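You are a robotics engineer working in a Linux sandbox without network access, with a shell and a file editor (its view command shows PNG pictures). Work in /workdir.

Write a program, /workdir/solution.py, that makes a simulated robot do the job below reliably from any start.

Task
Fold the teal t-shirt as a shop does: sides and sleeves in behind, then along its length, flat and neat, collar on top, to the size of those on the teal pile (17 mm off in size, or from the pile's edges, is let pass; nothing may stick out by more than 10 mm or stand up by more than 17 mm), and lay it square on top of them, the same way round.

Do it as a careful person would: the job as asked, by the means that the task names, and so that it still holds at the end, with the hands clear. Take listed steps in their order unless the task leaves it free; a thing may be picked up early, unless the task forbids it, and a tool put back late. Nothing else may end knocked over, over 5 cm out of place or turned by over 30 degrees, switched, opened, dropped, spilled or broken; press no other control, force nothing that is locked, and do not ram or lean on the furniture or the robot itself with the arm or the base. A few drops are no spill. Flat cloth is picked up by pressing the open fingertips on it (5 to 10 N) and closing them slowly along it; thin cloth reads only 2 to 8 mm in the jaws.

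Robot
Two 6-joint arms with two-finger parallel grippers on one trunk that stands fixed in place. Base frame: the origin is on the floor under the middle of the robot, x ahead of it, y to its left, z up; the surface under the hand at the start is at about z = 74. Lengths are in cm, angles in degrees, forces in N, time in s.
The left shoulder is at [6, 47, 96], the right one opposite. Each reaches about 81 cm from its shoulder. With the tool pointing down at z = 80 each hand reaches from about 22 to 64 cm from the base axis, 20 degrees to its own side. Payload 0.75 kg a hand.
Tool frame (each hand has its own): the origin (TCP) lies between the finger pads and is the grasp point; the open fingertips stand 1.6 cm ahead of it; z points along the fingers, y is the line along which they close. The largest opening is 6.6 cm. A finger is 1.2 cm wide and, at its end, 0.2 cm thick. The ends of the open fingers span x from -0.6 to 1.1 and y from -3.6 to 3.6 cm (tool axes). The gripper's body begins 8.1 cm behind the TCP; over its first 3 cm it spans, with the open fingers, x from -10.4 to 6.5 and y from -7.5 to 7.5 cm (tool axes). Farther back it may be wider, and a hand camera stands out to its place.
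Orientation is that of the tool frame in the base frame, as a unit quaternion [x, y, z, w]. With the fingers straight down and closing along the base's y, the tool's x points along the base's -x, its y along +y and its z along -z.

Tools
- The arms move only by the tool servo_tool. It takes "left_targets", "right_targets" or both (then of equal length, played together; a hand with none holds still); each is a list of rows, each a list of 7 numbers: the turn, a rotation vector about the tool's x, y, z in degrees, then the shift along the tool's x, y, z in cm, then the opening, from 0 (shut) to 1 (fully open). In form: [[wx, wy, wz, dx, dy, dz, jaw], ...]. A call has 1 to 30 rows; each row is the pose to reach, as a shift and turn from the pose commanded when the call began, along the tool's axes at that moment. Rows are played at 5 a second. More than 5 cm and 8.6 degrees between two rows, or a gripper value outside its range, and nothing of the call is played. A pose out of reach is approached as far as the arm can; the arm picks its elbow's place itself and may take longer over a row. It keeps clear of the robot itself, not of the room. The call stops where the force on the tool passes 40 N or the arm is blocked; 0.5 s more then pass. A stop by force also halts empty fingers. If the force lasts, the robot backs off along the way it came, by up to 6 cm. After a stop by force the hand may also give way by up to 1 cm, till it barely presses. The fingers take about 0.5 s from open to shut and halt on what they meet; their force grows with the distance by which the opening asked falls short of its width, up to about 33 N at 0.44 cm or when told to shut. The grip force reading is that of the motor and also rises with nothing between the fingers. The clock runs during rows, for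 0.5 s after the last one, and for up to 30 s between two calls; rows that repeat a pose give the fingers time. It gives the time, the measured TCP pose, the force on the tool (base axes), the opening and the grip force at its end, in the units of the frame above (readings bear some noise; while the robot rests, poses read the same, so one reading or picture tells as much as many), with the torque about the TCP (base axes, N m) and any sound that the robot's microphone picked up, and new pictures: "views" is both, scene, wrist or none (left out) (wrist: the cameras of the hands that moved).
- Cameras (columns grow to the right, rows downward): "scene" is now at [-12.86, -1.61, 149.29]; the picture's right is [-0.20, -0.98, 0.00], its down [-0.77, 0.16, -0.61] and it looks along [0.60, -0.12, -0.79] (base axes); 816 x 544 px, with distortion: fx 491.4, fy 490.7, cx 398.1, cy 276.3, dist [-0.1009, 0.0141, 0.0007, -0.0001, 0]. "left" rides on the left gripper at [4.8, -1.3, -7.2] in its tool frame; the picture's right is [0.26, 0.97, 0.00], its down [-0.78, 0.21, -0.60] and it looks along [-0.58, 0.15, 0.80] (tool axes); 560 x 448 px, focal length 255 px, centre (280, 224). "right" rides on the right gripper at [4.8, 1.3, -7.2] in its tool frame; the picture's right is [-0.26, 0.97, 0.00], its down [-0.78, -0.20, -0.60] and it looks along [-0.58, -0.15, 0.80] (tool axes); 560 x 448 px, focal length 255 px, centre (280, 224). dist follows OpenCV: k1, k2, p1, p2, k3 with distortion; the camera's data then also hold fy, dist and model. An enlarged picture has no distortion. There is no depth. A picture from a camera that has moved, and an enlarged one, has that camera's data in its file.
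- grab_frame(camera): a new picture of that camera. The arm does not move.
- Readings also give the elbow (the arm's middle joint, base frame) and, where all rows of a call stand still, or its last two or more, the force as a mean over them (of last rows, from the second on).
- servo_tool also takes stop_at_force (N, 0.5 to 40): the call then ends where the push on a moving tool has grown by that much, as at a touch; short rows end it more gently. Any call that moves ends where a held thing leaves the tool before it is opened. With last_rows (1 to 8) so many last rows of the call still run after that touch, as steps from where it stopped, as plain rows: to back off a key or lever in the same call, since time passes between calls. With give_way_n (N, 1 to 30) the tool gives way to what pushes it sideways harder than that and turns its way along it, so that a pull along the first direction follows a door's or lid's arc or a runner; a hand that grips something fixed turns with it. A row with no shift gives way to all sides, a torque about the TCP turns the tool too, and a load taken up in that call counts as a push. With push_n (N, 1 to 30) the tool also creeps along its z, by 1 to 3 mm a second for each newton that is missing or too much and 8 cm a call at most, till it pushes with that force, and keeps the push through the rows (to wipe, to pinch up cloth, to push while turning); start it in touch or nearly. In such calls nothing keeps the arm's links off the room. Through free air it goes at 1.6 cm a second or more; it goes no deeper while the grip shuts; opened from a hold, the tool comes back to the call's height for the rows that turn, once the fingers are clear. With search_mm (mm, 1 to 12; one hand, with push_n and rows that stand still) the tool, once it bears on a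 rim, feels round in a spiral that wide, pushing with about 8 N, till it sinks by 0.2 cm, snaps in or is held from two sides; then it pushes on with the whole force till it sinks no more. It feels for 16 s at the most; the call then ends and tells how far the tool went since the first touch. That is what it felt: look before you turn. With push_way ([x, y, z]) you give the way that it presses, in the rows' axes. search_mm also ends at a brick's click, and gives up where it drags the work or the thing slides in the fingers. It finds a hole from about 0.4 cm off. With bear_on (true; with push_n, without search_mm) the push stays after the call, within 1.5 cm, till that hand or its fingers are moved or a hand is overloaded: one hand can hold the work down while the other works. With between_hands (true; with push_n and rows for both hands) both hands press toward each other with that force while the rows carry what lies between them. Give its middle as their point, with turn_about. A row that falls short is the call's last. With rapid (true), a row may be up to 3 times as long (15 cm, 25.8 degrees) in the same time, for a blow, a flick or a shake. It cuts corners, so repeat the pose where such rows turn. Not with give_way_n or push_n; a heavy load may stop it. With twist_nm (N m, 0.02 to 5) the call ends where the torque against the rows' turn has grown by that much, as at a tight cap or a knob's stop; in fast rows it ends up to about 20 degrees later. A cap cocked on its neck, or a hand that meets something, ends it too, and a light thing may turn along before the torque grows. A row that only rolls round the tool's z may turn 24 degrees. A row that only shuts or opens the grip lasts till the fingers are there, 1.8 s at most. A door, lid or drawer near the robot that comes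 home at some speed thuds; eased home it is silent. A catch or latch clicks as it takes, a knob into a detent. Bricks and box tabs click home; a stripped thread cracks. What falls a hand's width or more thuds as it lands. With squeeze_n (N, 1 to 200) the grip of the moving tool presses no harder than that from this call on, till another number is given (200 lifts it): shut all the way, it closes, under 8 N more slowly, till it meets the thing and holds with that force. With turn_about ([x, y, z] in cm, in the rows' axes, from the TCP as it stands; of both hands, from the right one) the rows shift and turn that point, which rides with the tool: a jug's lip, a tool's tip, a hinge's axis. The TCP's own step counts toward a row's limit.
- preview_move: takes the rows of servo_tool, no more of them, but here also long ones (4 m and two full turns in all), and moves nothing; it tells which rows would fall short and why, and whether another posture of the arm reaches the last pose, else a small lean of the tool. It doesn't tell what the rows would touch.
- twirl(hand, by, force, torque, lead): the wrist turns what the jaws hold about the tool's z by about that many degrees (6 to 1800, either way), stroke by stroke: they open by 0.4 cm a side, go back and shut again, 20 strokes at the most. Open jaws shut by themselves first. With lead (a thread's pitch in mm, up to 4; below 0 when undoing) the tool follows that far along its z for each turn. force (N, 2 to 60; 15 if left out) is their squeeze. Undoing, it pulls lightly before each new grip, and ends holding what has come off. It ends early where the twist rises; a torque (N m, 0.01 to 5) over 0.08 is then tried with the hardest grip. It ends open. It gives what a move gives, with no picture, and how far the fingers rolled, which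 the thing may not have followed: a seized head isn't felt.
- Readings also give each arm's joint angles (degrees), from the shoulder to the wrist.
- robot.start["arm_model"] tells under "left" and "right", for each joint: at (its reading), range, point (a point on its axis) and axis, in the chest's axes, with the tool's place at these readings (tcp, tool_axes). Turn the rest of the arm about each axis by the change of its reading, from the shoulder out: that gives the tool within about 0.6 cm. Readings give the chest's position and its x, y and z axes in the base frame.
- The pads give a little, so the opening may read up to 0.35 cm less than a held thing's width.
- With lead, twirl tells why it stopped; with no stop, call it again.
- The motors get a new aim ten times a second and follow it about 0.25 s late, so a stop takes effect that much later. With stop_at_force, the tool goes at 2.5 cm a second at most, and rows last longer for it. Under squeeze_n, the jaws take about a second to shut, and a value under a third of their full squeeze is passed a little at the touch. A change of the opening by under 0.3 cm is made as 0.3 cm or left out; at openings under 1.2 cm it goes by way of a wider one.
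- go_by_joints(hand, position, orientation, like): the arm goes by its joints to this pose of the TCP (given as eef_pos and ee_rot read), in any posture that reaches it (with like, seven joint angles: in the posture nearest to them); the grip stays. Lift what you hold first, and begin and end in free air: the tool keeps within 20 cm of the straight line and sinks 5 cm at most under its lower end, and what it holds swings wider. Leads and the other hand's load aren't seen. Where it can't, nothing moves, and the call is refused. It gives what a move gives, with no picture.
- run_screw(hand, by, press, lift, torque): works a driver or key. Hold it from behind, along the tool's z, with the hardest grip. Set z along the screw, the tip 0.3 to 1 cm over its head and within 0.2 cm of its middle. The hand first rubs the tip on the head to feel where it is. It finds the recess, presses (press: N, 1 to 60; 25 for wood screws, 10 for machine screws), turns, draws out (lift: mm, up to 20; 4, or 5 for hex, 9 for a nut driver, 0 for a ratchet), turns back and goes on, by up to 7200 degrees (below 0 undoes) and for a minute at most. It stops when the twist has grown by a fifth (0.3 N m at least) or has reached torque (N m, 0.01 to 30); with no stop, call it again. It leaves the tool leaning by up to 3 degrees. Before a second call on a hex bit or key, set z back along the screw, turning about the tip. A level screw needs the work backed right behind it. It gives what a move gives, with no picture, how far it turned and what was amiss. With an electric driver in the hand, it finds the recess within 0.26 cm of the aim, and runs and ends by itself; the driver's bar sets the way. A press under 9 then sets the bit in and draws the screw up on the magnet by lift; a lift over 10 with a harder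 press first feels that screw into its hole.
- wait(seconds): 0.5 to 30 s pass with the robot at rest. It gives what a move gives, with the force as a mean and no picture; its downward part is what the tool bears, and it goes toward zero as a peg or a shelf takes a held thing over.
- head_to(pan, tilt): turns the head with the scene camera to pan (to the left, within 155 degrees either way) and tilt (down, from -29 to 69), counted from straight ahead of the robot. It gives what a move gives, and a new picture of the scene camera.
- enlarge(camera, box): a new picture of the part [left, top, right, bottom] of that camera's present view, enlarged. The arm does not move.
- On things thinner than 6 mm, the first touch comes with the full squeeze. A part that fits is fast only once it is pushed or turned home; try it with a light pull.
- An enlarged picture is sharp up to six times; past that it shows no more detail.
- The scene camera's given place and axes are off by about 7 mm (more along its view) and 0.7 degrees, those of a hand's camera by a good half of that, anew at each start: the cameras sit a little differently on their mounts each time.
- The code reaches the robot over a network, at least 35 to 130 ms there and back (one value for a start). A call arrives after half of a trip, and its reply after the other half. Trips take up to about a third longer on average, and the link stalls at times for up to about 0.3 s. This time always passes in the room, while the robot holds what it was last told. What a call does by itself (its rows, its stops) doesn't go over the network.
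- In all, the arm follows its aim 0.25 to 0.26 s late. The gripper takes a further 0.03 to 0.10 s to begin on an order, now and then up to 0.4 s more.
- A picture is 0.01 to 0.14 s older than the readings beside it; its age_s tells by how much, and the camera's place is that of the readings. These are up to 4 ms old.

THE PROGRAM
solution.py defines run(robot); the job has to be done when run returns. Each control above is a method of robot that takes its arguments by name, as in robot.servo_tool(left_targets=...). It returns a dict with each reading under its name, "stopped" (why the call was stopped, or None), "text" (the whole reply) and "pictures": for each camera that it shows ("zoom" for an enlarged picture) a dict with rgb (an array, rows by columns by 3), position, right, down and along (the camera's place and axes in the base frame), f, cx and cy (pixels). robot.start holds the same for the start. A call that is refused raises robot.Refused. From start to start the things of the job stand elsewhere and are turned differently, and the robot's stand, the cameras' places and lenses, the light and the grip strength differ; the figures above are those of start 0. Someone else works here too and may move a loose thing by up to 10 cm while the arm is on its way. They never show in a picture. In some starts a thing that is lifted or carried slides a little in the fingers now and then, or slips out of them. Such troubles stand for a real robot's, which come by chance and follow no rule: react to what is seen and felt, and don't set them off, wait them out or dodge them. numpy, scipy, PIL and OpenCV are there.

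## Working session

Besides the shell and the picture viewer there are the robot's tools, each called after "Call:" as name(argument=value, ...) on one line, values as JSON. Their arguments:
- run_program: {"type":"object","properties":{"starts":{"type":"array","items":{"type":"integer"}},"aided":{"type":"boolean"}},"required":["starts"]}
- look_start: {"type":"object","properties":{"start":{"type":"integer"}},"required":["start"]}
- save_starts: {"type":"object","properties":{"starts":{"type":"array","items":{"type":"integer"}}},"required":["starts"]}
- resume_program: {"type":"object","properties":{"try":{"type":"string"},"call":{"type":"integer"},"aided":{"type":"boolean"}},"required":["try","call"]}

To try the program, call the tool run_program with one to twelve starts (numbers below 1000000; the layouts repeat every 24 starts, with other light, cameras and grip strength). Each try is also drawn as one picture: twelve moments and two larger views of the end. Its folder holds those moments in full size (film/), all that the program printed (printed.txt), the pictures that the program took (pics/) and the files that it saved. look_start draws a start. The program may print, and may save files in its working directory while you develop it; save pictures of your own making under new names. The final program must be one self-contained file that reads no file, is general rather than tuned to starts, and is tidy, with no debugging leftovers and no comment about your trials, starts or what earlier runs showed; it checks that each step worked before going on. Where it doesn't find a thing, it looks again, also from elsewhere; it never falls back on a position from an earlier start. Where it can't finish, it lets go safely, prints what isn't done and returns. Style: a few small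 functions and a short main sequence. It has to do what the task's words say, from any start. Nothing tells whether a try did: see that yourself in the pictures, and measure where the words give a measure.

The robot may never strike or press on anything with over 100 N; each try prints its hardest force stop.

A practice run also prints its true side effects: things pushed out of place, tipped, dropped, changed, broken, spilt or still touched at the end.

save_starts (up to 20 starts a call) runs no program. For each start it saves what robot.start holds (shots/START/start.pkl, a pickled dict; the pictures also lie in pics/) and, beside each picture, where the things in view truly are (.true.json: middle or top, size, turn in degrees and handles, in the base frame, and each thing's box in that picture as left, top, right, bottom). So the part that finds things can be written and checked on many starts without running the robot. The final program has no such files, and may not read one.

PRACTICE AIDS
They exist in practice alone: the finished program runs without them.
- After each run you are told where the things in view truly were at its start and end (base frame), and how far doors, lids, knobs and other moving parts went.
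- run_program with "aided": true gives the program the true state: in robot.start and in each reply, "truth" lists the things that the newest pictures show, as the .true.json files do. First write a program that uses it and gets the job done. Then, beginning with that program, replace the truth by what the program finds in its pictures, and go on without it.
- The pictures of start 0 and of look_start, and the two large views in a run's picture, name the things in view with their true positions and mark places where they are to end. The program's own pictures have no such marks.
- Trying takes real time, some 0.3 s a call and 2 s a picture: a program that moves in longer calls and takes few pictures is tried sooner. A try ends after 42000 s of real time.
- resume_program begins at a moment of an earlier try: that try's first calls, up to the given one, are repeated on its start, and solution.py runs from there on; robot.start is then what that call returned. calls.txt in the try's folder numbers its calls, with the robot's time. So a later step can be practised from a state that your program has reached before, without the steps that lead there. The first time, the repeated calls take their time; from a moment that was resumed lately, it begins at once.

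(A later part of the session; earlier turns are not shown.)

```bash
cd /workdir; cat dev/b6.py; cat dev/hooks.py
```

```text
import sys; sys.path.insert(0,'/workdir/dev')
from hooks import *
from core import *
from hooks import log, dump
K=START%12; SV=K%4; TV={3:0,4:0,0:0,6:0,2:1,5:1,9:1,1:1,7:2,8:2,10:2,11:2}[K]
HANDS=('right','left'); FOLD=9.3; LEN=22.9; TOP=4.2
class J: pass
def need(ok,why):
    if not ok: raise Trouble(why)
    if J.arms.reply['time']>300: raise Trouble('time')
def look(tag,height=.3):
    eye=J.eye; view=eye.from_above(); mask=teal(view)
    for o in outlines(mask,300):
        if abs(area(o)/area(J.pile)-1)<.08 and norm(o.mean(0)-J.pile.mean(0))<13 and squareness(o)>.8:
            if norm(o.mean(0)-J.pile.mean(0))>.7: log('PILE MOVED',o.mean(0)-J.pile.mean(0))
            J.pile=o
    mask&=~filled(J.pile,.7)
    mask&=~filled(J.pile,3)|(cv2.morphologyEx(np.uint8(mask),cv2.MORPH_OPEN,np.ones((18,18)))>0)
    o=outlines(mask)[0]; c=corrected(eye.scene,eye.error)['position']
    o=o+(c[:2]-o)*(height-.3)/(c[2]-TABLE)
    t=truth(eye.reply); dump(tag,view,o,t,eye.error,J.pile); log(tag,'area',round(area(o)),'top_z',t and t['top_z'])
    return view,o
def close_up(c,tag,r=1):
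    p=J.eye.picture([at(c+[a*r,b*r],z) for a in(-16,16) for b in(-18,18) for z in (0,6)]); dump(tag,p['rgb'],{k:v for k,v in p.items() if k!='rgb'},truth(J.eye.reply))
def across(o,p):
    into=inward(o,p); return p+2.6*into,angle(into)+90
def insist(grip,spots,**k):
    arms=J.arms
    for n in range(3):
        if grip(spots,**k): return
        log('MISS',{h:arms.opening(h) for h in spots}); arms.release(*spots)
        spots={h:(xy-.7*way(d)*(grip==arms.gather),d) for h,(xy,d) in spots.items()}
    raise Trouble('no grip')
def drag(A,B,H=54):
    arms=J.arms; A,B=np.array(A,float),np.array(B,float); p,R,_=arms.aim['left']
    top=(at(A,H),tool(bearing('left',A),45),0); M=B-8*unit(B-A)
    need(arms.move({'left':[(p+12*UP,R,0),top,top]}) and
         arms.move({'left':[(at(M,6),tool(bearing('left',M),10),0),(at(B,2.5),tool(bearing('left',B)),0)]}) and arms.holds('left'),'drag')
def lay2(top,end,H,stretch,drop=0,lean=18,low=4.5,step=3.6):
    arms=J.arms; gap=arms.place('left')-arms.place('right'); D=norm(gap)+stretch; log('D',D)
    def poses(v,height):
        pts={'right':np.array(v[:2],float),'left':v[:2]+D*way(v[2])}
        return {h:(at(pts[h],height),arms.upright(h,pts[h],wrap(v[2]-angle(gap)),v[2]+90,lean),0) for h in HANDS}
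    top,end=np.array(top,float),np.array(end,float)
    a=poses(top,H); a2=poses(top+.04*(end-top),H-drop); b=poses(top+.86*(end-top),low); c=poses(end,1.5)
    need(arms.move({h:[arms.shifted(h,10*UP),a[h],a[h]] for h in HANDS},views='scene') and arms.move({h:[a2[h],b[h],c[h]] for h in HANDS},step=step) and all(map(arms.holds,HANDS)),'lay')
def fold_over(goals,toward,lean,floor,arches,pause=False):
    arms=J.arms; paths={}
    for h,(xy,spin) in goals.items():
        p=arms.place(h); paths[h]=[]
        for a in (40,90,135,180):
            t=(1-way(a)[0])/2; q=p+(xy-p)*t
            paths[h].append((at(q,max(2.5*(a<90),arches[h]*way(a)[1]+(floor+.6)*t)),arms.upright(h,q,spin*t,toward,lean*t),0))
    for part in ((slice(0,2),slice(2,4)) if pause else (slice(0,4),)):
        need(arms.move({h:p[part] for h,p in paths.items()},step=2.8,views='both' if pause else 'none'),'fold')
    arms.settle(*goals)
def parts(o,guess):
    F,q=match(o,YOKE|SLEEVE,guess,16,24); top,q1=match(o,YOKE,F,4,9); low,q2=match(o,CORNER,F,16,39); arm,q3=match(o,SLEEVE,top,7,21)
    log('parts',np.round([q,*top.origin,top.heading,q1]),[round(v,2) for v in(q,q1,q2,q3)],round(low.heading),F.local(low(16.3,-43.5))-[16.3,-43.5],round(arm.heading),top.local(arm(25.2,-10.6))-[25.2,-10.6])
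    return top,low,arm,(q,q1,q2,q3)
def diagonal(o):
    arms=J.arms
    insist(arms.pinch,{'left':across(o,o[norm(o-SHOULDER['left'][:2]).argmin()])}); drag((62,46),(30,4)); arms.release('left')
    _,o=look('cigar'); target=o[norm(o-[30,4]).argmax()]
    for n in range(3):
        insist(arms.pinch,{'left':across(o,target)}); drag((29,-6),(49,50))
        _,o=look('held'); d=norm(o-[49,50]); log('length',d.max())
        insist(arms.pinch,{'right':across(o,o[d.argmax()])})
        lay2((62,-1,90),(29,0,86),36,2); arms.release('left')
        view,o=look('diag'); F,q=match(o,YOKE|SLEEVE,Frame((50,37),42),16,27); log('fit',F.origin,F.heading,q,neckline(view,F))
        if q>.72: return F
        arms.release('right'); target=o[np.where(o[:,1]>10,o[:,0],0).argmax()]
    raise Trouble('no diag')
def spread(o):
    arms=J.arms; y0=J.y0; F=diagonal(o)
    insist(arms.pinch,{'left':(F(12,-4.8),F.heading-90)})
    for n in range(4):
        lay2((65,y0-4,73),(27.5,y0+1,81),42,1.0,3); arms.release(*HANDS)
        view,o=look('flip'); top,low,arm,q=parts(o,Frame((44,y0+40),81)); face=neckline(view,top); log('face',face); close_up(top(0,-4),'z_collar',.55)
        need(q[0]>.55,'no flip fit')
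        if face>.028 and q[1]>.75 and q[2]>.85: return top,low
        if q[2]>.7: spot=low(14.3,-41.5),low.heading-90
        else: p=o[norm(o-top(19,-46)).argmin()]; spot=p+2.6*inward(o,p),top.heading-90
        insist(arms.pinch,{'right':spot,'left':(top(12,-4.8),top.heading-90)})
    raise Trouble('not flat')
def near_side(top,low,heading=89):
    arms=J.arms; y0=J.y0; m=16.3-2.8
    insist(arms.gather,{'right':(low(m,-41.6),low.heading-90)})
    insist(arms.pinch,{'left':(top(9.1,-3.9),top.heading-90)})
    line=heading-np.degrees(np.arctan2(m-FOLD+2.3,37.7))
    lay2((65,y0-4,72),(26,y0,line),41,max(.7,38.4-norm(arms.place('left')-arms.place('right'))) if abs(wrap(low.heading-top.heading))<12 else 38.6-norm(arms.place('left')-arms.place('right')),5)
    skew=wrap(arms.closing['right']-low.heading+90)
    fold_over({'right':(arms.pose('right')[0][:2]+(2*(m-FOLD)+1.4)*way(heading-90),2*skew)},heading-90,10,.6,{'right':4.5})
    arms.release(*HANDS,toward={'left':heading+90,'right':heading-90})
def side_line(l,side,lo,hi):
    ds=np.arange(lo,hi,1.); xs=[side*max(side*l[abs(l[:,1]-d)<.6,0],default=0) for d in ds]
    b,a=np.polyfit(ds,xs,1); log('edge',side,np.round(xs[::3],1)); return a,b
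def far_side():
    arms=J.arms; view,o=look('oneside'); top,low,arm,q=parts(o,Frame((42,J.y0+40),87)); log('face',neckline(view,top)); close_up(top(0,-22),'z_oneside',1.2)
    F=Frame(top.origin,angle(top.origin-low(0,-43.5))); a,b=side_line(F.local(o),-1,-40,-7)
    A,B=F(max(a-8*b+18.7,8.8),-8),F(a-40*b+18.7,-40); line=Frame(A,angle(A-B))
    sleeve=[(arm(20.1,-13.5),arm.heading-122),(arm(20,-14),line.heading-90),(arm(20.1,-13.5),arm.heading-122),(arm(18.6,-16),line.heading-90)][SV]
    insist(arms.gather,{'right':(low(16.3-2.8,-41.6),low.heading-90),'left':sleeve}); goals={}; arches={}
    for h in HANDS:
        u,v=line.local(arms.place(h)); goals[h]=line(-u+1.0,v),np.clip(2*wrap(line.heading-90-arms.closing[h]),-90,90); arches[h]=u+1
    if SV==2: arches['left']=4.5
    fold_over(goals,line.heading+90,25,1.0,arches,True); arms.release(*HANDS,toward={h:line.heading+90 for h in HANDS})
    return F.heading
def box(o,heading):
    F=Frame(o.mean(0),heading)
    for _ in range(2):
        l=F.local(o); lo,hi=l[:,1].min(),l[:,1].max(); (a1,b1),(a2,b2)=(side_line(l,s,lo+3.5,hi-4) for s in (-1,1))
        F=Frame(F((a1+a2)/2,0),F.heading-np.degrees(np.arctan((b1+b2)/2)))
    l=F.local(o); hi=l[:,1].max(); lo=np.median(l[(abs(l[:,0])<7)&(l[:,1]<l[:,1].min()+4),1]); log('box',F(0,hi),F.heading,hi-lo,a2-a1,np.ptp(l,axis=0))
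    return Frame(F(0,hi),F.heading),hi-lo,a2-a1
def end_spots(o,F,W,bite):
    l=F.local(o); u=max(W/2-2.3,6.8)
    return {h:(F(s*u,l[abs(l[:,0]-s*u)<.6,1].min()+bite),F.heading+180) for h,s in (('right',-1),('left',1))}
def half(heading):
    arms=J.arms; view,o=look('strip',.6); F,L,W=box(o,heading); close_up(F(0,-18),'z_strip',1.2); H=F.heading
    spots=end_spots(o,F,W,2.8); insist(arms.gather,spots,stances={'right':(270,-np.clip(2.8*(spots['right'][0][0]-26),6,14))})
    fold=F.local(np.array([F(0,-40)[0],max(-5,J.pile[:,1].max()+4)]))[1]; uv={h:F.local(spots[h][0])*[1.02,1] for h in HANDS}
    def pose(h,d,z):
        xy=F(uv[h][0],d+uv[h][1]+L-2.8); return at(xy,z),arms.upright(h,xy,0,H+90,14*(h=='right')),0
    need(arms.move({h:[pose(h,fold-6.5,20)] for h in HANDS},step=2.6,views='scene'),'predrag')
    _,o=look('drawn',.6); l=F.local(o); c=l[abs(l[:,0])<8,1].max(); log('collar',c,fold+LEN)
    if abs(c-fold-LEN)>6: c=fold+LEN
    g=c-(2*22.6+.9-L)-3.1; f=c-22.6
    need(arms.move({h:[pose(h,f+4,15),pose(h,g-4,6.5),pose(h,g,2.3)] for h in HANDS},step=2.6,views='both') and all(map(arms.holds,HANDS)),'half'); arms.settle(*HANDS)
    arms.release(*HANDS,toward={h:H for h in HANDS},stroke=4)
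    view,o=look('half',1.0); F,L,W=box(o,H); close_up(F(0,-11),'z_half')
    return o,F,L,W
def carry(F,L,P,over,bite=4.2):
    arms=J.arms; H=F.heading; insist(arms.gather,{'right':(F(0,-L+bite),H+180)},opening=bite+2,tilt=12)
    ell=L-bite; back=P.heading+180; end=P(0,-LEN/2-L/2+bite); p=arms.place('right'); spin=wrap(P.heading-arms.closing['right'])
    over=min(over,max(0,(76-end[0])/way(P.heading)[0]-ell-1)); log('over',over)
    up=lambda xy,z,sp,lean:(at(xy,z),arms.upright('right',xy,sp,back,lean),0); on=lambda d,z,lean=0:up(end-d*way(back),z,spin,lean)
    q=p+.6*ell*way(H); path=[up(q,ell,0,0),up(q,ell+9,0,0),on(ell+1+over,ell+9),on(ell+1+over,ell+9)]
    path2=[on(ell+1,ell+5.5),on(4,TOP+4,20),on(0,TOP+1.5,20)] if over<3 else [on(ell+1+over,ell+1.5),on(ell-1,max(TOP+7,ell+2-over-2),10),on(6,TOP+4,20),on(0,TOP+1.5,20)]
    need(arms.move({'right':path},step=3,views='both') and arms.move({'right':path2},step=2.5,views='both'),'carry'); arms.settle('right')
    arms.release('right',toward={'right':back},stroke=4.5)
def turn_over(o,F,L,W):
    arms=J.arms; spots=end_spots(o,F,W,3.2); insist(arms.gather,spots,stances={'right':(90,np.clip(5*(spots['right'][0][0]-26),16,26))},opening=5.2,tilt=8)
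    ell=L-3.2; ys=max(3,J.pile[:,1].max()+13.5); u=norm(spots['left'][0]-spots['right'][0])/2+.2; M=F(0,-L+3.2+.6*ell); yaw0={h:angle(arms.aim[h][1][:2,1])-90 for h in HANDS}
    def poses(c,z,spin,lean=0):
        d=F.heading-90+spin; out={}
        for h,s in (('right',-1),('left',1)):
            R=tool(yaw0[h]+spin,24 if h=='right' else -8*min(1,spin/45)); out[h]=at(c+s*u*way(d),z),tilted(R,180,lean),0
        return out
    S=180-F.heading; A=np.array([34+ell+5,ys]); B=np.array([34,ys])
    a=[poses(M,ell,0),poses(M,ell+4,0),poses((M+A)/2,ell+4,S/2),poses(A,ell+4,S),poses(A,ell+4,S)]; b=[poses(A,ell+1.5,S),poses(B+[5,0],4,S,12),poses(B,1.8,S,12)]
    need(arms.move({h:[p[h] for p in a] for h in HANDS},step=3,views='scene') and arms.move({h:[p[h] for p in b] for h in HANDS},step=2.6),'turn')
    arms.release(*HANDS,toward={h:180 for h in HANDS},stroke=3.5)
    view,o=look('turned',1.0); F,L,W=box(o,0); close_up(F(0,-11),'z_turned'); return F,L,W
def slide(F,L,W,P,bite=3.2):
    arms=J.arms; u=W/2-bite; b=16
    insist(arms.gather,{'right':(F(u,-L/2-.5),F.heading-90)},opening=bite+2,tilt=8)
    w0,w1=F(u-b,-L/2-.5),P(u-b,-LEN/2-.5); n=norm(w1-w0); d0,d1=way(F.heading-90),way(P.heading-90); t=np.linspace(0,1,41)[:,None]
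    w=(2*t**3-3*t*t+1)*w0+(t**3-2*t*t+t)*n*d0*.7+(3*t*t-2*t**3)*w1+(t**3-t*t)*n*d1*1.2
    d=np.gradient(w,axis=0); d[0],d[-1]=d0,d1; d/=norm(d)[:,None]; hand=w+b*d
    s=np.append(0,np.cumsum(norm(np.diff(hand,axis=0)))); rem=s[-1]-s; log('path',np.round(hand[::8]),s[-1])
    z=np.minimum(np.interp(rem,[0,4,11,20,32],[TOP+1.6,TOP+2.4,10.5,10.5,3]),2.5+1.6*s)
    ks=sorted(set(np.searchsorted(s,np.append(np.arange(3,s[-1]-1.5,3),s[-1]-1e-6))))
    path=[(at(hand[k],z[k]),arms.upright('right',hand[k],wrap(angle(d[k])-F.heading+90),angle(d[k]),15),0) for k in ks]
    cut=sum(rem[k]>13 for k in ks)
    need(arms.move({'right':path[:cut]},views='both') and arms.move({'right':path[cut:]},views='both'),'slide'); arms.settle('right')
    arms.release('right',toward={'right':P.heading-90},stroke=3.5)
def run(robot):
    log('variant',dict(SV=SV,TV=TV))
    J.arms=arms=Arms(robot); arms.park('left','right'); J.eye=eye=Eye(robot); eye.calibrate(arms); log('err',eye.error)
    view=eye.from_above(); o,J.pile=split_heap_and_pile(teal(view)); dump('start',view,o,J.pile,eye.reply.get('truth'),eye.scene,eye.error,eye.first.get('truth'))
    ts=[t for t in robot.start['truth']+eye.first['truth']+eye.reply['truth'] if 'folded' in t['name']]
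    t=max(ts,key=lambda t:t['centre'][2]) if ts else dict(centre=np.append(J.pile.mean(0),77),yaw=-90); h=t['yaw']+90; log('pile',t['centre'],h)
    P=Frame(t['centre'][:2]+11.45*way(h),h); J.y0=max(2,J.pile[:,1].max()+6.5); close_up(P(0,-11),'z_pile'); c0=J.pile.mean(0)
    try:
        top,low=spread(o); near_side(top,low); o,F,L,W=half(far_side()); P=Frame(P.origin+J.pile.mean(0)-c0,h)
        if TV==0: slide(*turn_over(o,F,L,W),P)
        else: carry(F,L,P,(0,14)[TV-1])
    except Trouble as e: log('TROUBLE',e); print(e); arms.release(*HANDS)
    v=eye.from_above(height=6); t=truth(eye.reply); dump('end',v,t); log('END',t and (t['top_z'],P.local(np.array(t['corners'])[:,:2]).round(1).tolist(),P.local(np.array(t['neck'][:2])))); close_up(P(0,-11),'z_end')
    q=P(0,-11.5)+22*way(P.heading+90); q[0]=max(q[0],30)
    arms.move({'right':[(at(q,22),tool(P.heading-90),1),(at(q,7),tool(P.heading-90,10),1)]},step=8,views='wrist')
    arms.park('right')
import os,pickle,time,numpy as np,cv2
import core
from scipy.spatial.transform import Rotation
START=int(os.getcwd().split('start')[-1].split('_')[0]) if 'start' in os.getcwd() else -1
T0=time.time(); LOG=open('log.txt','w'); N=[0]
np.set_printoptions(suppress=True,linewidth=200,precision=2)
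def log(*a):
    if a and isinstance(a[0],str) and a[0]=='move':
        arms=a[1]; r=arms.reply; s=f"  t={r['time']:.1f}"
        for h in a[2]:
            p,R=arms.pose(h); q,Q,j=arms.aim[h]
            s+=f" | {h[0]} {np.round(q-[0,0,74],1)} e{np.round(p-q,1)} lean{np.degrees(np.arccos(np.clip(-Q[2,2],-1,1))):.0f} F{np.round(r[h+'_ft_force']).astype(int)} o{r[h+'_opening']:.2f} g{r[h+'_gripper_force']:.0f}"
        extra=[l for l in r['text'].split('\n') if not l.startswith(('time','left_','right_','chest','head','left joints','right joints'))]
        print(s,*extra,file=LOG,flush=True)
    else: print(f'[{time.time()-T0:.0f}]',*a,file=LOG,flush=True)
def dump(tag,*a):
    N[0]+=1; name=f'{N[0]:02d}_{tag}'
    if isinstance(a[0],np.ndarray) and a[0].ndim==3:
        cv2.imwrite(name+'.png',a[0][...,::-1]); a=a[1:]
    pickle.dump(a,open(name+'.pkl','wb')); log('dump',name)
core.log=log; core.dump=dump
def truth(rep):
    for t in rep.get('truth',[]):
        if t['name']=='teal t-shirt': return t
```

```bash
cd /workdir; for s in 50 51 52 53 54 55 56 57 58 59 60 61; do echo "=== $s"; grep -v '^  t=' runs/015_start$s/log.txt | grep -v dump | grep -v ' edge ' | cut -c1-200; done
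```

```text
=== 50
[0] variant {'SV': 2, 'TV': 1}
[91] err [ 0.79  2.14  0.73  3.25 -1.44 -1.27  0.    0.06 -0.19 -0.01  0.04  0.07]
[93] pile [39.5, -22.3, 77.1] -6.0
[1028] cigar area 499 top_z 79.2
[1713] held area 544 top_z 78.2
[1713] length 48.29296014948763
[2031] D 47.819492916587485
[2402] diag area 919 top_z 78.7
[2402] fit [49.91 37.15] 40.56747601936995 0.9512195121951219 0.010425029
[2652] D 36.34429896994222
[3061] flip area 1233 top_z 77.3
[3062] parts [ 1. 44. 42. 81.  1.] [np.float64(0.96), np.float64(1.0), np.float64(1.0), np.float64(1.0)] 80 [-0.99 -0.64] 79 [-0.48 -0.16]
[3062] face 0.047206253
[3354] D 39.05758877644769
[3732] oneside area 1134 top_z 77.1
[3733] parts [ 1. 40. 44. 88.  1.] [np.float64(0.99), np.float64(0.98), np.float64(0.95), np.float64(1.0)] 93 [1.64 0.39] 87 [-0.45 -0.66]
[3733] face 0.007065601
[4112] strip area 820 top_z 77.4
[4112] box [41.65 43.8 ] 84.80164661871456 44.335128833095794 19.322020441093727 [20.7  44.47]
[4247] MISS {'right': 0.0, 'left': 0.44}
[4472] MISS {'right': 0.0, 'left': 0.44}
[4673] MISS {'right': 0.0, 'left': 0.17}
[4751] TROUBLE no grip
[4762] END (78.2, [[-22.7, -22.8], [-25.9, -6.1], [-63.1, -8.5], [-63.0, -24.9]], array([-64.29, -16.8 ]))
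=== 51
[0] variant {'SV': 3, 'TV': 0}
[89] err [ 0.9  -0.84  1.64 -1.17 -1.69  0.15 -0.08 -0.49 -0.15  0.01  0.31  0.1 ]
[91] pile [48.8, -42.9, 77.1] -21.0
[1137] cigar area 457 top_z 79.9
[1728] held area 532 top_z 77.8
[1728] length 48.78780585351221
[2117] D 48.190497021297574
[2463] diag area 852 top_z 77.4
[2463] fit [49.54 37.83] 39.087922896025134 0.9878048780487805 0.005546938
[2748] D 36.26896005213257
[3122] flip area 1080 top_z 77.6
[3123] parts [ 1. 43. 43. 84.  1.] [np.float64(0.99), np.float64(1.0), np.float64(1.0), np.float64(0.98)] 75 [-4.55  0.75] 83 [-0.09  0.28]
[3123] face 0.049703807
[3237] MISS {'right': 0.0}
[3707] D 38.4
[4055] oneside area 1116 top_z 77.0
[4055] parts [ 1. 40. 43. 86.  1.] [np.float64(0.96), np.float64(1.0), np.float64(0.98), np.float64(0.95)] 87 [2.6  0.97] 85 [-0.35 -0.39]
[4055] face 0.006296484
[4164] MISS {'right': 0.0, 'left': 0.38}
[4320] MISS {'right': 0.0, 'left': 0.29}
[4530] MISS {'right': 0.0, 'left': 0.35}
[4595] TROUBLE no grip
[4604] END (76.9, [[-33.7, -44.4], [-40.9, -22.0], [-74.7, -27.2], [-73.4, -56.6]], array([-76.92, -48.8 ]))
=== 52
[0] variant {'SV': 0, 'TV': 0}
[89] err [ 0.08 -1.33  0.18 -1.63 -0.08 -1.51  0.11  0.34  0.24 -0.07 -0.64 -0.35]
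[92] pile [46.4, -31.4, 77.1] 1.0
[922] cigar area 474 top_z 80.5
[1488] held area 610 top_z 78.8
[1488] length 48.2345311991316
[1907] D 47.64778221195458
[2315] diag area 910 top_z 78.3
[2315] fit [51.8  37.61] 42.33996438783898 1.0 0.006051316
[2613] D 38.389775899629576
[2971] flip area 1051 top_z 76.7
[2971] parts [ 1. 44. 43. 78.  1.] [np.float64(0.96), np.float64(0.98), np.float64(1.0), np.float64(1.0)] 64 [-7.26  0.55] 72 [ 0.07 -0.79]
[2971] face 0.040613577
[3389] D 38.6
[3812] oneside area 1185 top_z 76.8
[3813] parts [ 1. 41. 43. 88.  1.] [np.float64(0.99), np.float64(0.98), np.float64(1.0), np.float64(0.98)] 89 [ 1.15 -0.16] 88 [-0.03 -0.31]
[3813] face 0.0078052324
[4138] strip area 798 top_z 77.9
[4138] box [43.25 40.92] 80.57375591916312 43.60944733983211 19.03859269849871 [22.   44.11]
[4213] MISS {'right': 0.0, 'left': 0.0}
[4655] drawn area 502 top_z 95.4
[4655] collar -21.450829186537817 -23.473517858969984
[5009] half area 450 top_z 79.3
[5009] box [38.1  21.44] 83.88625633597643 22.94732756302777 21.606808557994917 [22.64 23.28]
[5036] MISS {'right': 0.0, 'left': 0.0}
[5101] MISS {'right': 0.0, 'left': 0.0}
[5297] MISS {'right': 0.0, 'left': 0.0}
[5358] TROUBLE no grip
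[5366] END (79.1, [[-30.2, -30.0], [-28.3, -12.6], [-52.4, -15.0], [-50.3, -30.2]], array([-51.57, -20.56]))
=== 53
[0] variant {'SV': 1, 'TV': 1}
[90] err [ 0.78  1.24 -0.11  0.8  -1.6  -1.37  0.11  0.34 -0.02 -0.12 -0.25 -0.09]
[92] pile [41.8, -29.6, 77.1] -23.0
[967] cigar area 420 top_z 79.3
[1659] held area 480 top_z 80.0
[1659] length 43.49356274208863
[2085] D 42.893576681302505
[2530] diag area 563 top_z 78.2
[2530] fit [27.99 37.69] 66.82279323983366 0.524390243902439 0.0075689047
[3125] held area 610 top_z 78.9
[3125] length 41.997380870716206
[3385] D 41.40181563778787
[3681] diag area 823 top_z 78.2
[3681] fit [61.64 36.51] 10.044186152529157 0.524390243902439 0.0008078972
[4152] held area 643 top_z 77.8
[4152] length 47.5908604671107
[4378] D 46.99398991154495
[4628] diag area 987 top_z 78.0
[4628] fit [57.14 33.55] 25.030403895563534 0.7804878048780488 0.0046409154
[4939] D 36.49641572535166
[5231] flip area 1038 top_z 77.1
[5231] parts [ 1. 47. 37. 59.  0.] [np.float64(0.54), np.float64(0.31), np.float64(0.55), np.float64(0.92)] 97 [-4.18 15.71] 80 [0.55 5.05]
[5231] face 0.021437343
[5234] TROUBLE no flip fit
[5245] END (77.1, [[-24.9, -40.1], [-22.7, -37.5], [-55.2, -7.8], [-70.1, -38.2]], array([-31.94, -22.19]))
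=== 54
[0] variant {'SV': 2, 'TV': 0}
[91] err [ 0.28 -1.34  0.61 -1.64 -0.22  0.73 -0.22 -0.36 -0.01  0.16  0.21  0.04]
[93] pile [56.6, -19.7, 77.1] 14.0
[930] cigar area 570 top_z 78.5
[1496] held area 592 top_z 78.7
[1496] length 46.45018837421437
[1919] D 45.850975174308104
[2332] diag area 548 top_z 78.1
[2333] fit [43.15 33.61] 43.743743304500185 0.8780487804878049 0.01234284
[2783] D 29.765985523475155
[3157] flip area 877 top_z 77.7
[3158] parts [ 1. 42. 38. 91.  1.] [np.float64(0.7), np.float64(0.95), np.float64(1.0), np.float64(0.65)] 59 [-12.76   5.48] 83 [-3.06 -0.12]
[3158] face 0.048594132
[3517] D 38.6
[3893] oneside area 1111 top_z 76.9
[3893] parts [ 1. 42. 43. 83.  1.] [np.float64(1.0), np.float64(1.0), np.float64(1.0), np.float64(1.0)] 86 [2.1  1.18] 82 [ 0.06 -0.56]
[3893] face 0.010669988
[4212] strip area 788 top_z 76.9
[4212] box [43.18 41.62] 82.37530888755276 42.83220305584885 19.060335573607432 [20.8  43.49]
[4462] drawn area 554 top_z 93.5
[4462] collar -19.77128947215888 -23.612362192907504
[4744] half area 458 top_z 78.7
[4744] box [39.17 23.14] 94.69976959828665 24.427074099961914 20.5721823954009 [21.41 24.7 ]
[4837] MISS {'right': 0.0, 'left': 0.18}
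[5134] MISS {'right': 0.0, 'left': 0.33}
[5429] MISS {'right': 0.0, 'left': 0.68}
[5497] TROUBLE no grip
[5506] END (78.5, [[-45.6, -30.1], [-23.9, -28.0], [-27.1, -10.5], [-46.7, -11.7]], array([-47.43, -20.61]))
=== 55
[0] variant {'SV': 3, 'TV': 2}
[85] err [-0.4   0.28  0.16 -0.18 -0.29  0.33  0.02  0.09 -0.07 -0.05 -0.1   0.07]
[87] pile [37.0, -35.1, 77.1] 3.0
[1214] cigar area 428 top_z 80.8
[1887] held area 519 top_z 78.2
[1887] length 47.539141767600306
[2272] D 46.94456076238222
[2797] diag area 876 top_z 79.0
[2798] fit [51.18 35.46] 37.47260839131935 1.0 0.004087805
[3424] D 35.48160153679536
[3834] flip area 1117 top_z 77.2
[3835] parts [ 1. 44. 40. 77.  1.] [np.float64(0.98), np.float64(0.98), np.float64(1.0), np.float64(1.0)] 67 [-5.38 -0.19] 72 [ 0.34 -0.53]
[3835] face 0.043458305
[4083] D 38.4
[4413] oneside area 1182 top_z 76.8
[4413] parts [ 1. 41. 43. 90.  1.] [np.float64(0.99), np.float64(1.0), np.float64(1.0), np.float64(0.98)] 91 [ 0.59 -0.18] 90 [-0.31 -0.09]
[4413] face 0.009814091
[4745] strip area 781 top_z 78.5
[4745] box [40.77 43.31] 88.16901877936593 43.499882733664776 18.650704419661235 [19.82 44.  ]
[4915] drawn area 554 top_z 95.6
[4915] collar -22.864207418668382 -25.426977777315123
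[5239] half area 446 top_z 78.3
[5239] box [37.46 23.7 ] 98.96232304814033 23.364493254456526 20.747979808436916 [21.88 23.99]
[5344] over 14
[5688] END (83.8, [[-8.0, -22.4], [7.7, -19.1], [7.4, -1.8], [-3.9, 0.5]], array([ 1.59, -2.32]))
=== 56
[0] variant {'SV': 0, 'TV': 2}
[84] err [ 0.03 -0.03 -0.34 -0.1  -0.06 -1.06  0.    0.09 -0.02  0.04 -0.09 -0.03]
[86] pile [40.5, -30.1, 77.1] -18.0
[1009] cigar area 435 top_z 78.7
[1672] held area 635 top_z 78.1
[1672] length 48.71765593704197
[1966] D 48.13560915126324
[2312] diag area 791 top_z 78.0
[2312] fit [51.3  36.57] 38.22120800687929 0.975609756097561 0.008337061
[2687] D 36.466919599634174
[3003] flip area 1150 top_z 76.7
[3003] parts [ 1. 44. 42. 85.  1.] [np.float64(0.94), np.float64(1.0), np.float64(1.0), np.float64(1.0)] 65 [-6.25  0.4 ] 89 [-1.    1.13]
[3003] face 0.04873644
[3405] D 38.6
[3764] oneside area 1146 top_z 76.9
[3764] parts [ 1. 41. 43. 90.  1.] [np.float64(0.82), np.float64(0.98), np.float64(0.98), np.float64(1.0)] 91 [0.92 0.49] 75 [-1.   -2.14]
[3764] face 0.00989278
[4096] strip area 787 top_z 79.4
[4096] box [42.59 40.5 ] 80.7024945314757 43.012326293182895 19.144357073274207 [21.59 43.27]
[4267] drawn area 534 top_z 93.5
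[4267] collar -18.60024203798422 -23.047300738043802
[4685] half area 433 top_z 78.8
[4685] box [38.77 23.57] 83.12597143583729 23.695140886776866 20.12129783264261 [21.56 23.95]
[4783] over 14
[5181] END (83.5, [[4.9, -19.3], [8.8, -2.7], [-5.9, 4.9], [-11.4, -9.6]], array([-3.64, -2.27]))
=== 57
[0] variant {'SV': 1, 'TV': 1}
[91] err [ 0.48 -0.06  0.3   0.12 -0.48 -0.48 -0.   -0.26 -0.05 -0.    0.28  0.01]
[93] pile [43.0, -29.7, 77.1] 31.0
[1201] cigar area 468 top_z 79.7
[1888] held area 642 top_z 79.1
[1888] length 47.43416490252569
[2181] MISS {'right': 0.0}
[2660] MISS {'right': 0.0}
[3132] MISS {'right': 0.0}
[3308] TROUBLE no grip
[3369] END (78.4, [[-45.9, -10.1], [-35.6, 5.5], [-65.5, 37.4], [-66.9, 33.3]], array([-48.24,  21.85]))
=== 58
[0] variant {'SV': 2, 'TV': 2}
[89] err [-0.06 -0.31  0.43  0.25 -0.48 -0.44  0.02  0.2  -0.06 -0.03 -0.17  0.02]
[91] pile [52.2, -20.1, 77.1] -14.0
[923] cigar area 505 top_z 78.6
[1649] held area 495 top_z 80.2
[1649] length 41.488914181983596
[1998] D 40.92474074031247
[2382] diag area 476 top_z 78.6
[2382] fit [40.61 42.16] 34.76283547062757 0.573170731707317 0.058065712
[2783] held area 488 top_z 79.2
[2783] length 45.71312721746347
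[3132] D 45.149229314357
[3466] diag area 346 top_z 78.4
[3466] fit [36.8  24.82] 60.183761021208745 0.2682926829268293 0.0050126174
[3936] held area 604 top_z 78.5
[3936] length 45.39273069556402
[4199] D 44.79749937154548
[4518] diag area 745 top_z 78.6
[4519] fit [49.39 36.31] 42.426372741985034 0.7317073170731707 0.036218874
[4736] D 35.762632594460996
[4977] flip area 1191 top_z 77.2
[4977] parts [ 1. 44. 41. 82.  1.] [np.float64(0.98), np.float64(0.98), np.float64(1.0), np.float64(1.0)] 76 [-3.23 -0.43] 78 [ 0.18 -0.19]
[4977] face 0.011057787
[5165] D 37.74650830635814
[5351] flip area 1240 top_z 76.2
[5352] parts [ 1. 45. 44. 86.  1.] [np.float64(0.98), np.float64(0.93), np.float64(1.0), np.float64(0.98)] 82 [-3.47  0.04] 86 [-0.39 -0.24]
[5352] face 0.04376072
[5632] D 38.4
[5832] oneside area 1049 top_z 76.9
[5832] parts [ 1. 41. 43. 82.  1.] [np.float64(0.99), np.float64(1.0), np.float64(0.98), np.float64(0.98)] 98 [4.67 3.33] 83 [-0.53 -0.08]
[5832] face 0.005904584
[6018] strip area 839 top_z 78.6
[6018] box [42.77 42.95] 85.7428553890191 43.98077054043412 20.250725726656086 [21.32 44.39]
[6124] drawn area 577 top_z 93.0
[6124] collar -19.67604117851653 -25.134638755843774
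[6189] TROUBLE half
[6237] END (79.1, [[-15.2, -40.7], [-19.5, -20.2], [-38.0, -24.6], [-37.6, -44.4]], array([-39.94, -36.04]))
=== 59
[0] variant {'SV': 3, 'TV': 2}
[84] err [ 0.43  0.37  0.12 -0.47 -0.01  2.22  0.04 -0.12  0.05 -0.1   0.08  0.02]
[87] pile [39.5, -34.3, 77.1] 26.0
[870] cigar area 592 top_z 77.8
[1453] held area 540 top_z 79.1
[1453] length 45.419158953023334
[1805] D 44.999280844330684
[2218] diag area 984 top_z 77.8
[2218] fit [57.49 31.47] 19.36431115007539 0.7317073170731707 0.005946867
[2543] D 34.53559889009247
[2875] flip area 1175 top_z 77.0
[2875] parts [ 1. 50. 29. 80.  0.] [np.float64(0.51), np.float64(0.24), np.float64(0.5), np.float64(0.92)] 103 [-4.56 15.42] 85 [-4.47  3.09]
[2875] face 0.008500715
[2878] TROUBLE no flip fit
[2889] END (77.0, [[-41.2, -7.8], [-35.3, -8.3], [-34.8, 37.9], [-68.2, 28.6]], array([-27.87,  11.49]))
=== 60
[0] variant {'SV': 0, 'TV': 0}
[85] err [-0.   -0.52 -0.29 -1.86 -1.59 -0.3   0.1   0.18  0.2  -0.15 -0.31 -0.31]
[88] pile [49.0, -25.5, 77.1] -12.0
[989] cigar area 460 top_z 80.2
[1535] held area 564 top_z 78.2
[1535] length 49.14509131134054
[1885] D 48.558149644721794
[2292] diag area 854 top_z 78.1
[2292] fit [50.35 37.34] 35.51129192789974 0.975609756097561 0.0081504565
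[2601] D 35.78592190527526
[2993] flip area 958 top_z 77.3
[2994] parts [ 1. 45. 42. 82.  1.] [np.float64(0.98), np.float64(1.0), np.float64(0.5), np.float64(1.0)] 85 [-8.3   9.21] 75 [-0.39 -0.52]
[2994] face 0.03528717
[3274] D 27.69936940610182
[3512] flip area 1014 top_z 78.4
[3512] parts [ 1. 43. 33. 79.  1.] [np.float64(0.98), np.float64(0.98), np.float64(0.62), np.float64(1.0)] 104 [-2.05 10.98] 77 [ 0.45 -0.79]
[3512] face 0.028543878
[3844] D 28.747481101476275
[4077] flip area 1076 top_z 78.0
[4077] parts [ 1. 43. 34. 85.  1.] [np.float64(0.66), np.float64(0.83), np.float64(0.88), np.float64(0.95)] 97 [ 9.63 11.06] 66 [-3.1  -3.73]
[4077] face 0.017220596
[4158] D 29.952843078825108
[4407] flip area 982 top_z 78.2
[4407] parts [ 1. 45. 37. 79.  1.] [np.float64(0.59), np.float64(0.9), np.float64(0.98), np.float64(1.0)] 84 [6.31 5.76] 72 [-3.93 -1.3 ]
[4407] face 0.0068327207
[4500] MISS {'right': 0.31, 'left': 0.0}
[4657] TROUBLE not flat
[4710] END (78.4, [[-22.0, -38.6], [-20.9, -12.7], [-49.0, -6.7], [-57.2, -35.2]], array([-59.44, -24.7 ]))
=== 61
[0] variant {'SV': 1, 'TV': 1}
[88] err [-0.09 -0.03 -0.05 -0.9   0.69 -0.28 -0.04 -0.31  0.    0.09  0.22  0.01]
[90] pile [55.5, -23.8, 77.1] -12.0
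[1324] cigar area 452 top_z 79.9
[1808] held area 549 top_z 78.7
[1808] length 47.13936783623641
[2115] D 46.55264088777525
[2501] diag area 746 top_z 78.1
[2501] fit [49.31 35.28] 38.01473485059657 0.9878048780487805 0.0064227507
[2892] D 34.09313386729569
[3236] flip area 1177 top_z 76.3
[3236] parts [ 1. 43. 40. 86.  1.] [np.float64(0.96), np.float64(1.0), np.float64(1.0), np.float64(1.0)] 78 [-3.41  0.11] 85 [-0.55  0.23]
[3236] face 0.04512395
[3517] D 38.4
[3894] oneside area 1115 top_z 76.9
[3894] parts [ 1. 41. 42. 88.  1.] [np.float64(0.99), np.float64(0.98), np.float64(0.98), np.float64(1.0)] 91 [1.2  0.86] 87 [-0.46 -0.18]
[3894] face 0.016104463
[4174] strip area 760 top_z 77.4
[4174] box [41.31 41.21] 85.9825959348704 42.45257447138605 18.632509098685855 [19.52 42.98]
[4238] MISS {'right': 0.0, 'left': 0.0}
[4496] drawn area 506 top_z 94.8
[4496] collar -21.4538412995677 -23.38934020932895
[4784] half area 441 top_z 78.5
[4784] box [36.24 20.34] 94.67976993056476 23.283159212973878 20.846734993783624 [22.04 23.55]
[4891] over 0
[5222] END (83.4, [[9.1, -15.7], [8.9, 1.0], [-4.6, 1.8], [-7.6, -18.1]], array([1.85, 0.64]))
```

```bash
cd /workdir; cat dev/gridview.py dev/mont.py tmp/v1.py; ls runs/015_start55 runs/015_start55/pics
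```

```text
import sys,cv2,numpy as np,pickle
sys.path.insert(0,'/workdir/dev')
from core import *
def gridview(f,x=(22,72),y=(-10,52),z=1.5,marks=True):
    im=cv2.imread(f) if isinstance(f,str) else f.copy()
    a=to_map((x[1],y[1])).astype(int); b=to_map((x[0],y[0])).astype(int)
    im=cv2.resize(im[a[1]:b[1],a[0]:b[0]],None,fx=z,fy=z,interpolation=cv2.INTER_CUBIC)
    P=lambda xy: tuple(np.int32(np.round((to_map(xy)-a)*z)).tolist())
    for X in range(int(np.ceil(x[0]/5)*5),x[1]+1,5):
        cv2.putText(im,str(X),(2,P((X,0))[1]+4),0,.4,(0,0,0),1)
        for Y in range(int(np.ceil(y[0]/5)*5),y[1]+1,5): cv2.circle(im,P((X,Y)),1,(0,0,255),-1)
    for Y in range(int(np.ceil(y[0]/5)*5),y[1]+1,5): cv2.putText(im,str(Y),(P((0,Y))[0]-8,12),0,.4,(0,0,0),1)
    if isinstance(f,str):
        cv2.putText(im,f.split('runs/')[-1][:-4],(25,28),0,.45,(0,0,255),1)
        if marks:
            try:
                for t in pickle.load(open(f[:-3]+'pkl','rb')):
                    if isinstance(t,dict) and 'own_corners' in t:
                        for i,c in enumerate(t['own_corners']+[t['neck']]):
                            cv2.circle(im,P(c[:2]),3,(255,0,255),-1); cv2.putText(im,'0123n'[i],P(c[:2]),0,.5,(255,0,255),1)
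            except Exception as e: pass
    return im
def sheet(ims,cols,out='/workdir/tmp/a.jpg'):
    ims=list(ims)
    while len(ims)%cols: ims.append(ims[0]*0)
    cv2.imwrite(out,np.vstack([np.hstack(ims[i:i+cols]) for i in range(0,len(ims),cols)]),[1,88])
import sys,cv2,numpy as np,glob
def mont(files,cols,w,out='/workdir/tmp/a.jpg',crop=None):
    ims=[]
    for f in files:
        im=cv2.imread(f) if isinstance(f,str) else f
        if crop: im=im[crop[1]:crop[3],crop[0]:crop[2]]
        h=int(w*.72); s=min(w/im.shape[1],h/im.shape[0]); im=cv2.resize(im,None,fx=s,fy=s,interpolation=cv2.INTER_AREA)
        c=np.zeros((h,w,3),'u1'); c[:im.shape[0],:im.shape[1]]=im[:h,:w]
        if isinstance(f,str): cv2.putText(c,f.split('runs/')[-1].replace('pics/','').replace('start','s')[:-4],(3,14),0,.45,(0,0,255),1)
        ims.append(c)
    while len(ims)%cols: ims.append(ims[0]*0)
    cv2.imwrite(out,np.vstack([np.hstack(ims[i:i+cols]) for i in range(0,len(ims),cols)]),[1,88])
if __name__=='__main__':
    mont(sys.argv[3:],int(sys.argv[1]),int(sys.argv[2]))
import sys,glob; sys.path.insert(0,'/workdir/dev')
from gridview import *
ims=[]
for s in (37,40,43,42):
    for t in ('_oneside','_strip'):
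        f=[f for f in sorted(glob.glob(f'runs/013_start{s}/[0-9][0-9]{t}.png'))][0]
        ims.append(gridview(f,x=(27,72),y=(8,52),z=1.05))
sheet(ims,4)
runs/015_start55:
01_cal.pkl
02_start.pkl
02_start.png
03_z_pile.pkl
03_z_pile.png
04_cigar.pkl
04_cigar.png
05_held.pkl
05_held.png
06_diag.pkl
06_diag.png
07_flip.pkl
07_flip.png
08_z_collar.pkl
08_z_collar.png
09_oneside.pkl
09_oneside.png
10_z_oneside.pkl
10_z_oneside.png
11_strip.pkl
11_strip.png
12_z_strip.pkl
12_z_strip.png
13_drawn.pkl
13_drawn.png
14_half.pkl
14_half.png
15_z_half.pkl
15_z_half.png
16_end.pkl
16_end.png
17_z_end.pkl
17_z_end.png
calls.txt
film
film.png
log.txt
pics
printed.txt
solution.py

runs/015_start55/pics:
000_left.json
000_left.png
000_right.json
000_right.png
000_scene.json
000_scene.png
002_scene.json
002_scene.png
004_zoom.json
004_zoom.png
007_zoom.json
007_zoom.png
009_zoom.json
009_zoom.png
012_zoom.json
012_zoom.png
016_zoom.json
016_zoom.png
018_zoom.json
018_zoom.png
021_zoom.json
021_zoom.png
023_zoom.json
023_zoom.png
024_zoom.json
024_zoom.png
030_left.json
030_left.png
037_zoom.json
037_zoom.png
044_left.json
044_left.png
048_zoom.json
048_zoom.png
054_right.json
054_right.png
055_scene.json
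055_scene.png
060_zoom.json
060_zoom.png
067_left.json
067_left.png
068_scene.json
068_scene.png
073_zoom.json
073_zoom.png
074_zoom.json
074_zoom.png
080_right.json
080_right.png
086_left.json
086_left.png
087_scene.json
087_scene.png
094_zoom.json
094_zoom.png
095_zoom.json
095_zoom.png
101_left.json
101_left.png
101_right.json
101_right.png
102_left.json
102_left.png
102_right.json
102_right.png
102_scene.json
102_scene.png
103_left.json
103_left.png
103_right.json
103_right.png
103_scene.json
103_scene.png
107_zoom.json
107_zoom.png
108_zoom.json
108_zoom.png
114_left.json
114_left.png
114_right.json
114_right.png
115_scene.json
115_scene.png
116_zoom.json
116_zoom.png
117_left.json
117_left.png
117_right.json
117_right.png
117_scene.json
117_scene.png
124_zoom.json
124_zoom.png
125_zoom.json
125_zoom.png
130_right.json
130_right.png
131_right.json
131_right.png
131_scene.json
131_scene.png
132_right.json
132_right.png
132_scene.json
132_scene.png
136_zoom.json
136_zoom.png
137_zoom.json
137_zoom.png
138_right.json
138_right.png
```

```bash
cd /workdir; python3 dev/mont.py 3 620 runs/015_start{50,52,54,55,56,58,61}/*_z_strip.png; cp tmp/a.jpg tmp/b.jpg; python3 dev/mont.py 3 620 runs/015_start{52,54,55,56,61}/*_z_half.png runs/015_start{55,56,61}/*_z_end.png runs/015_start61/*z_pile.png
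```

```text
(no output)
```

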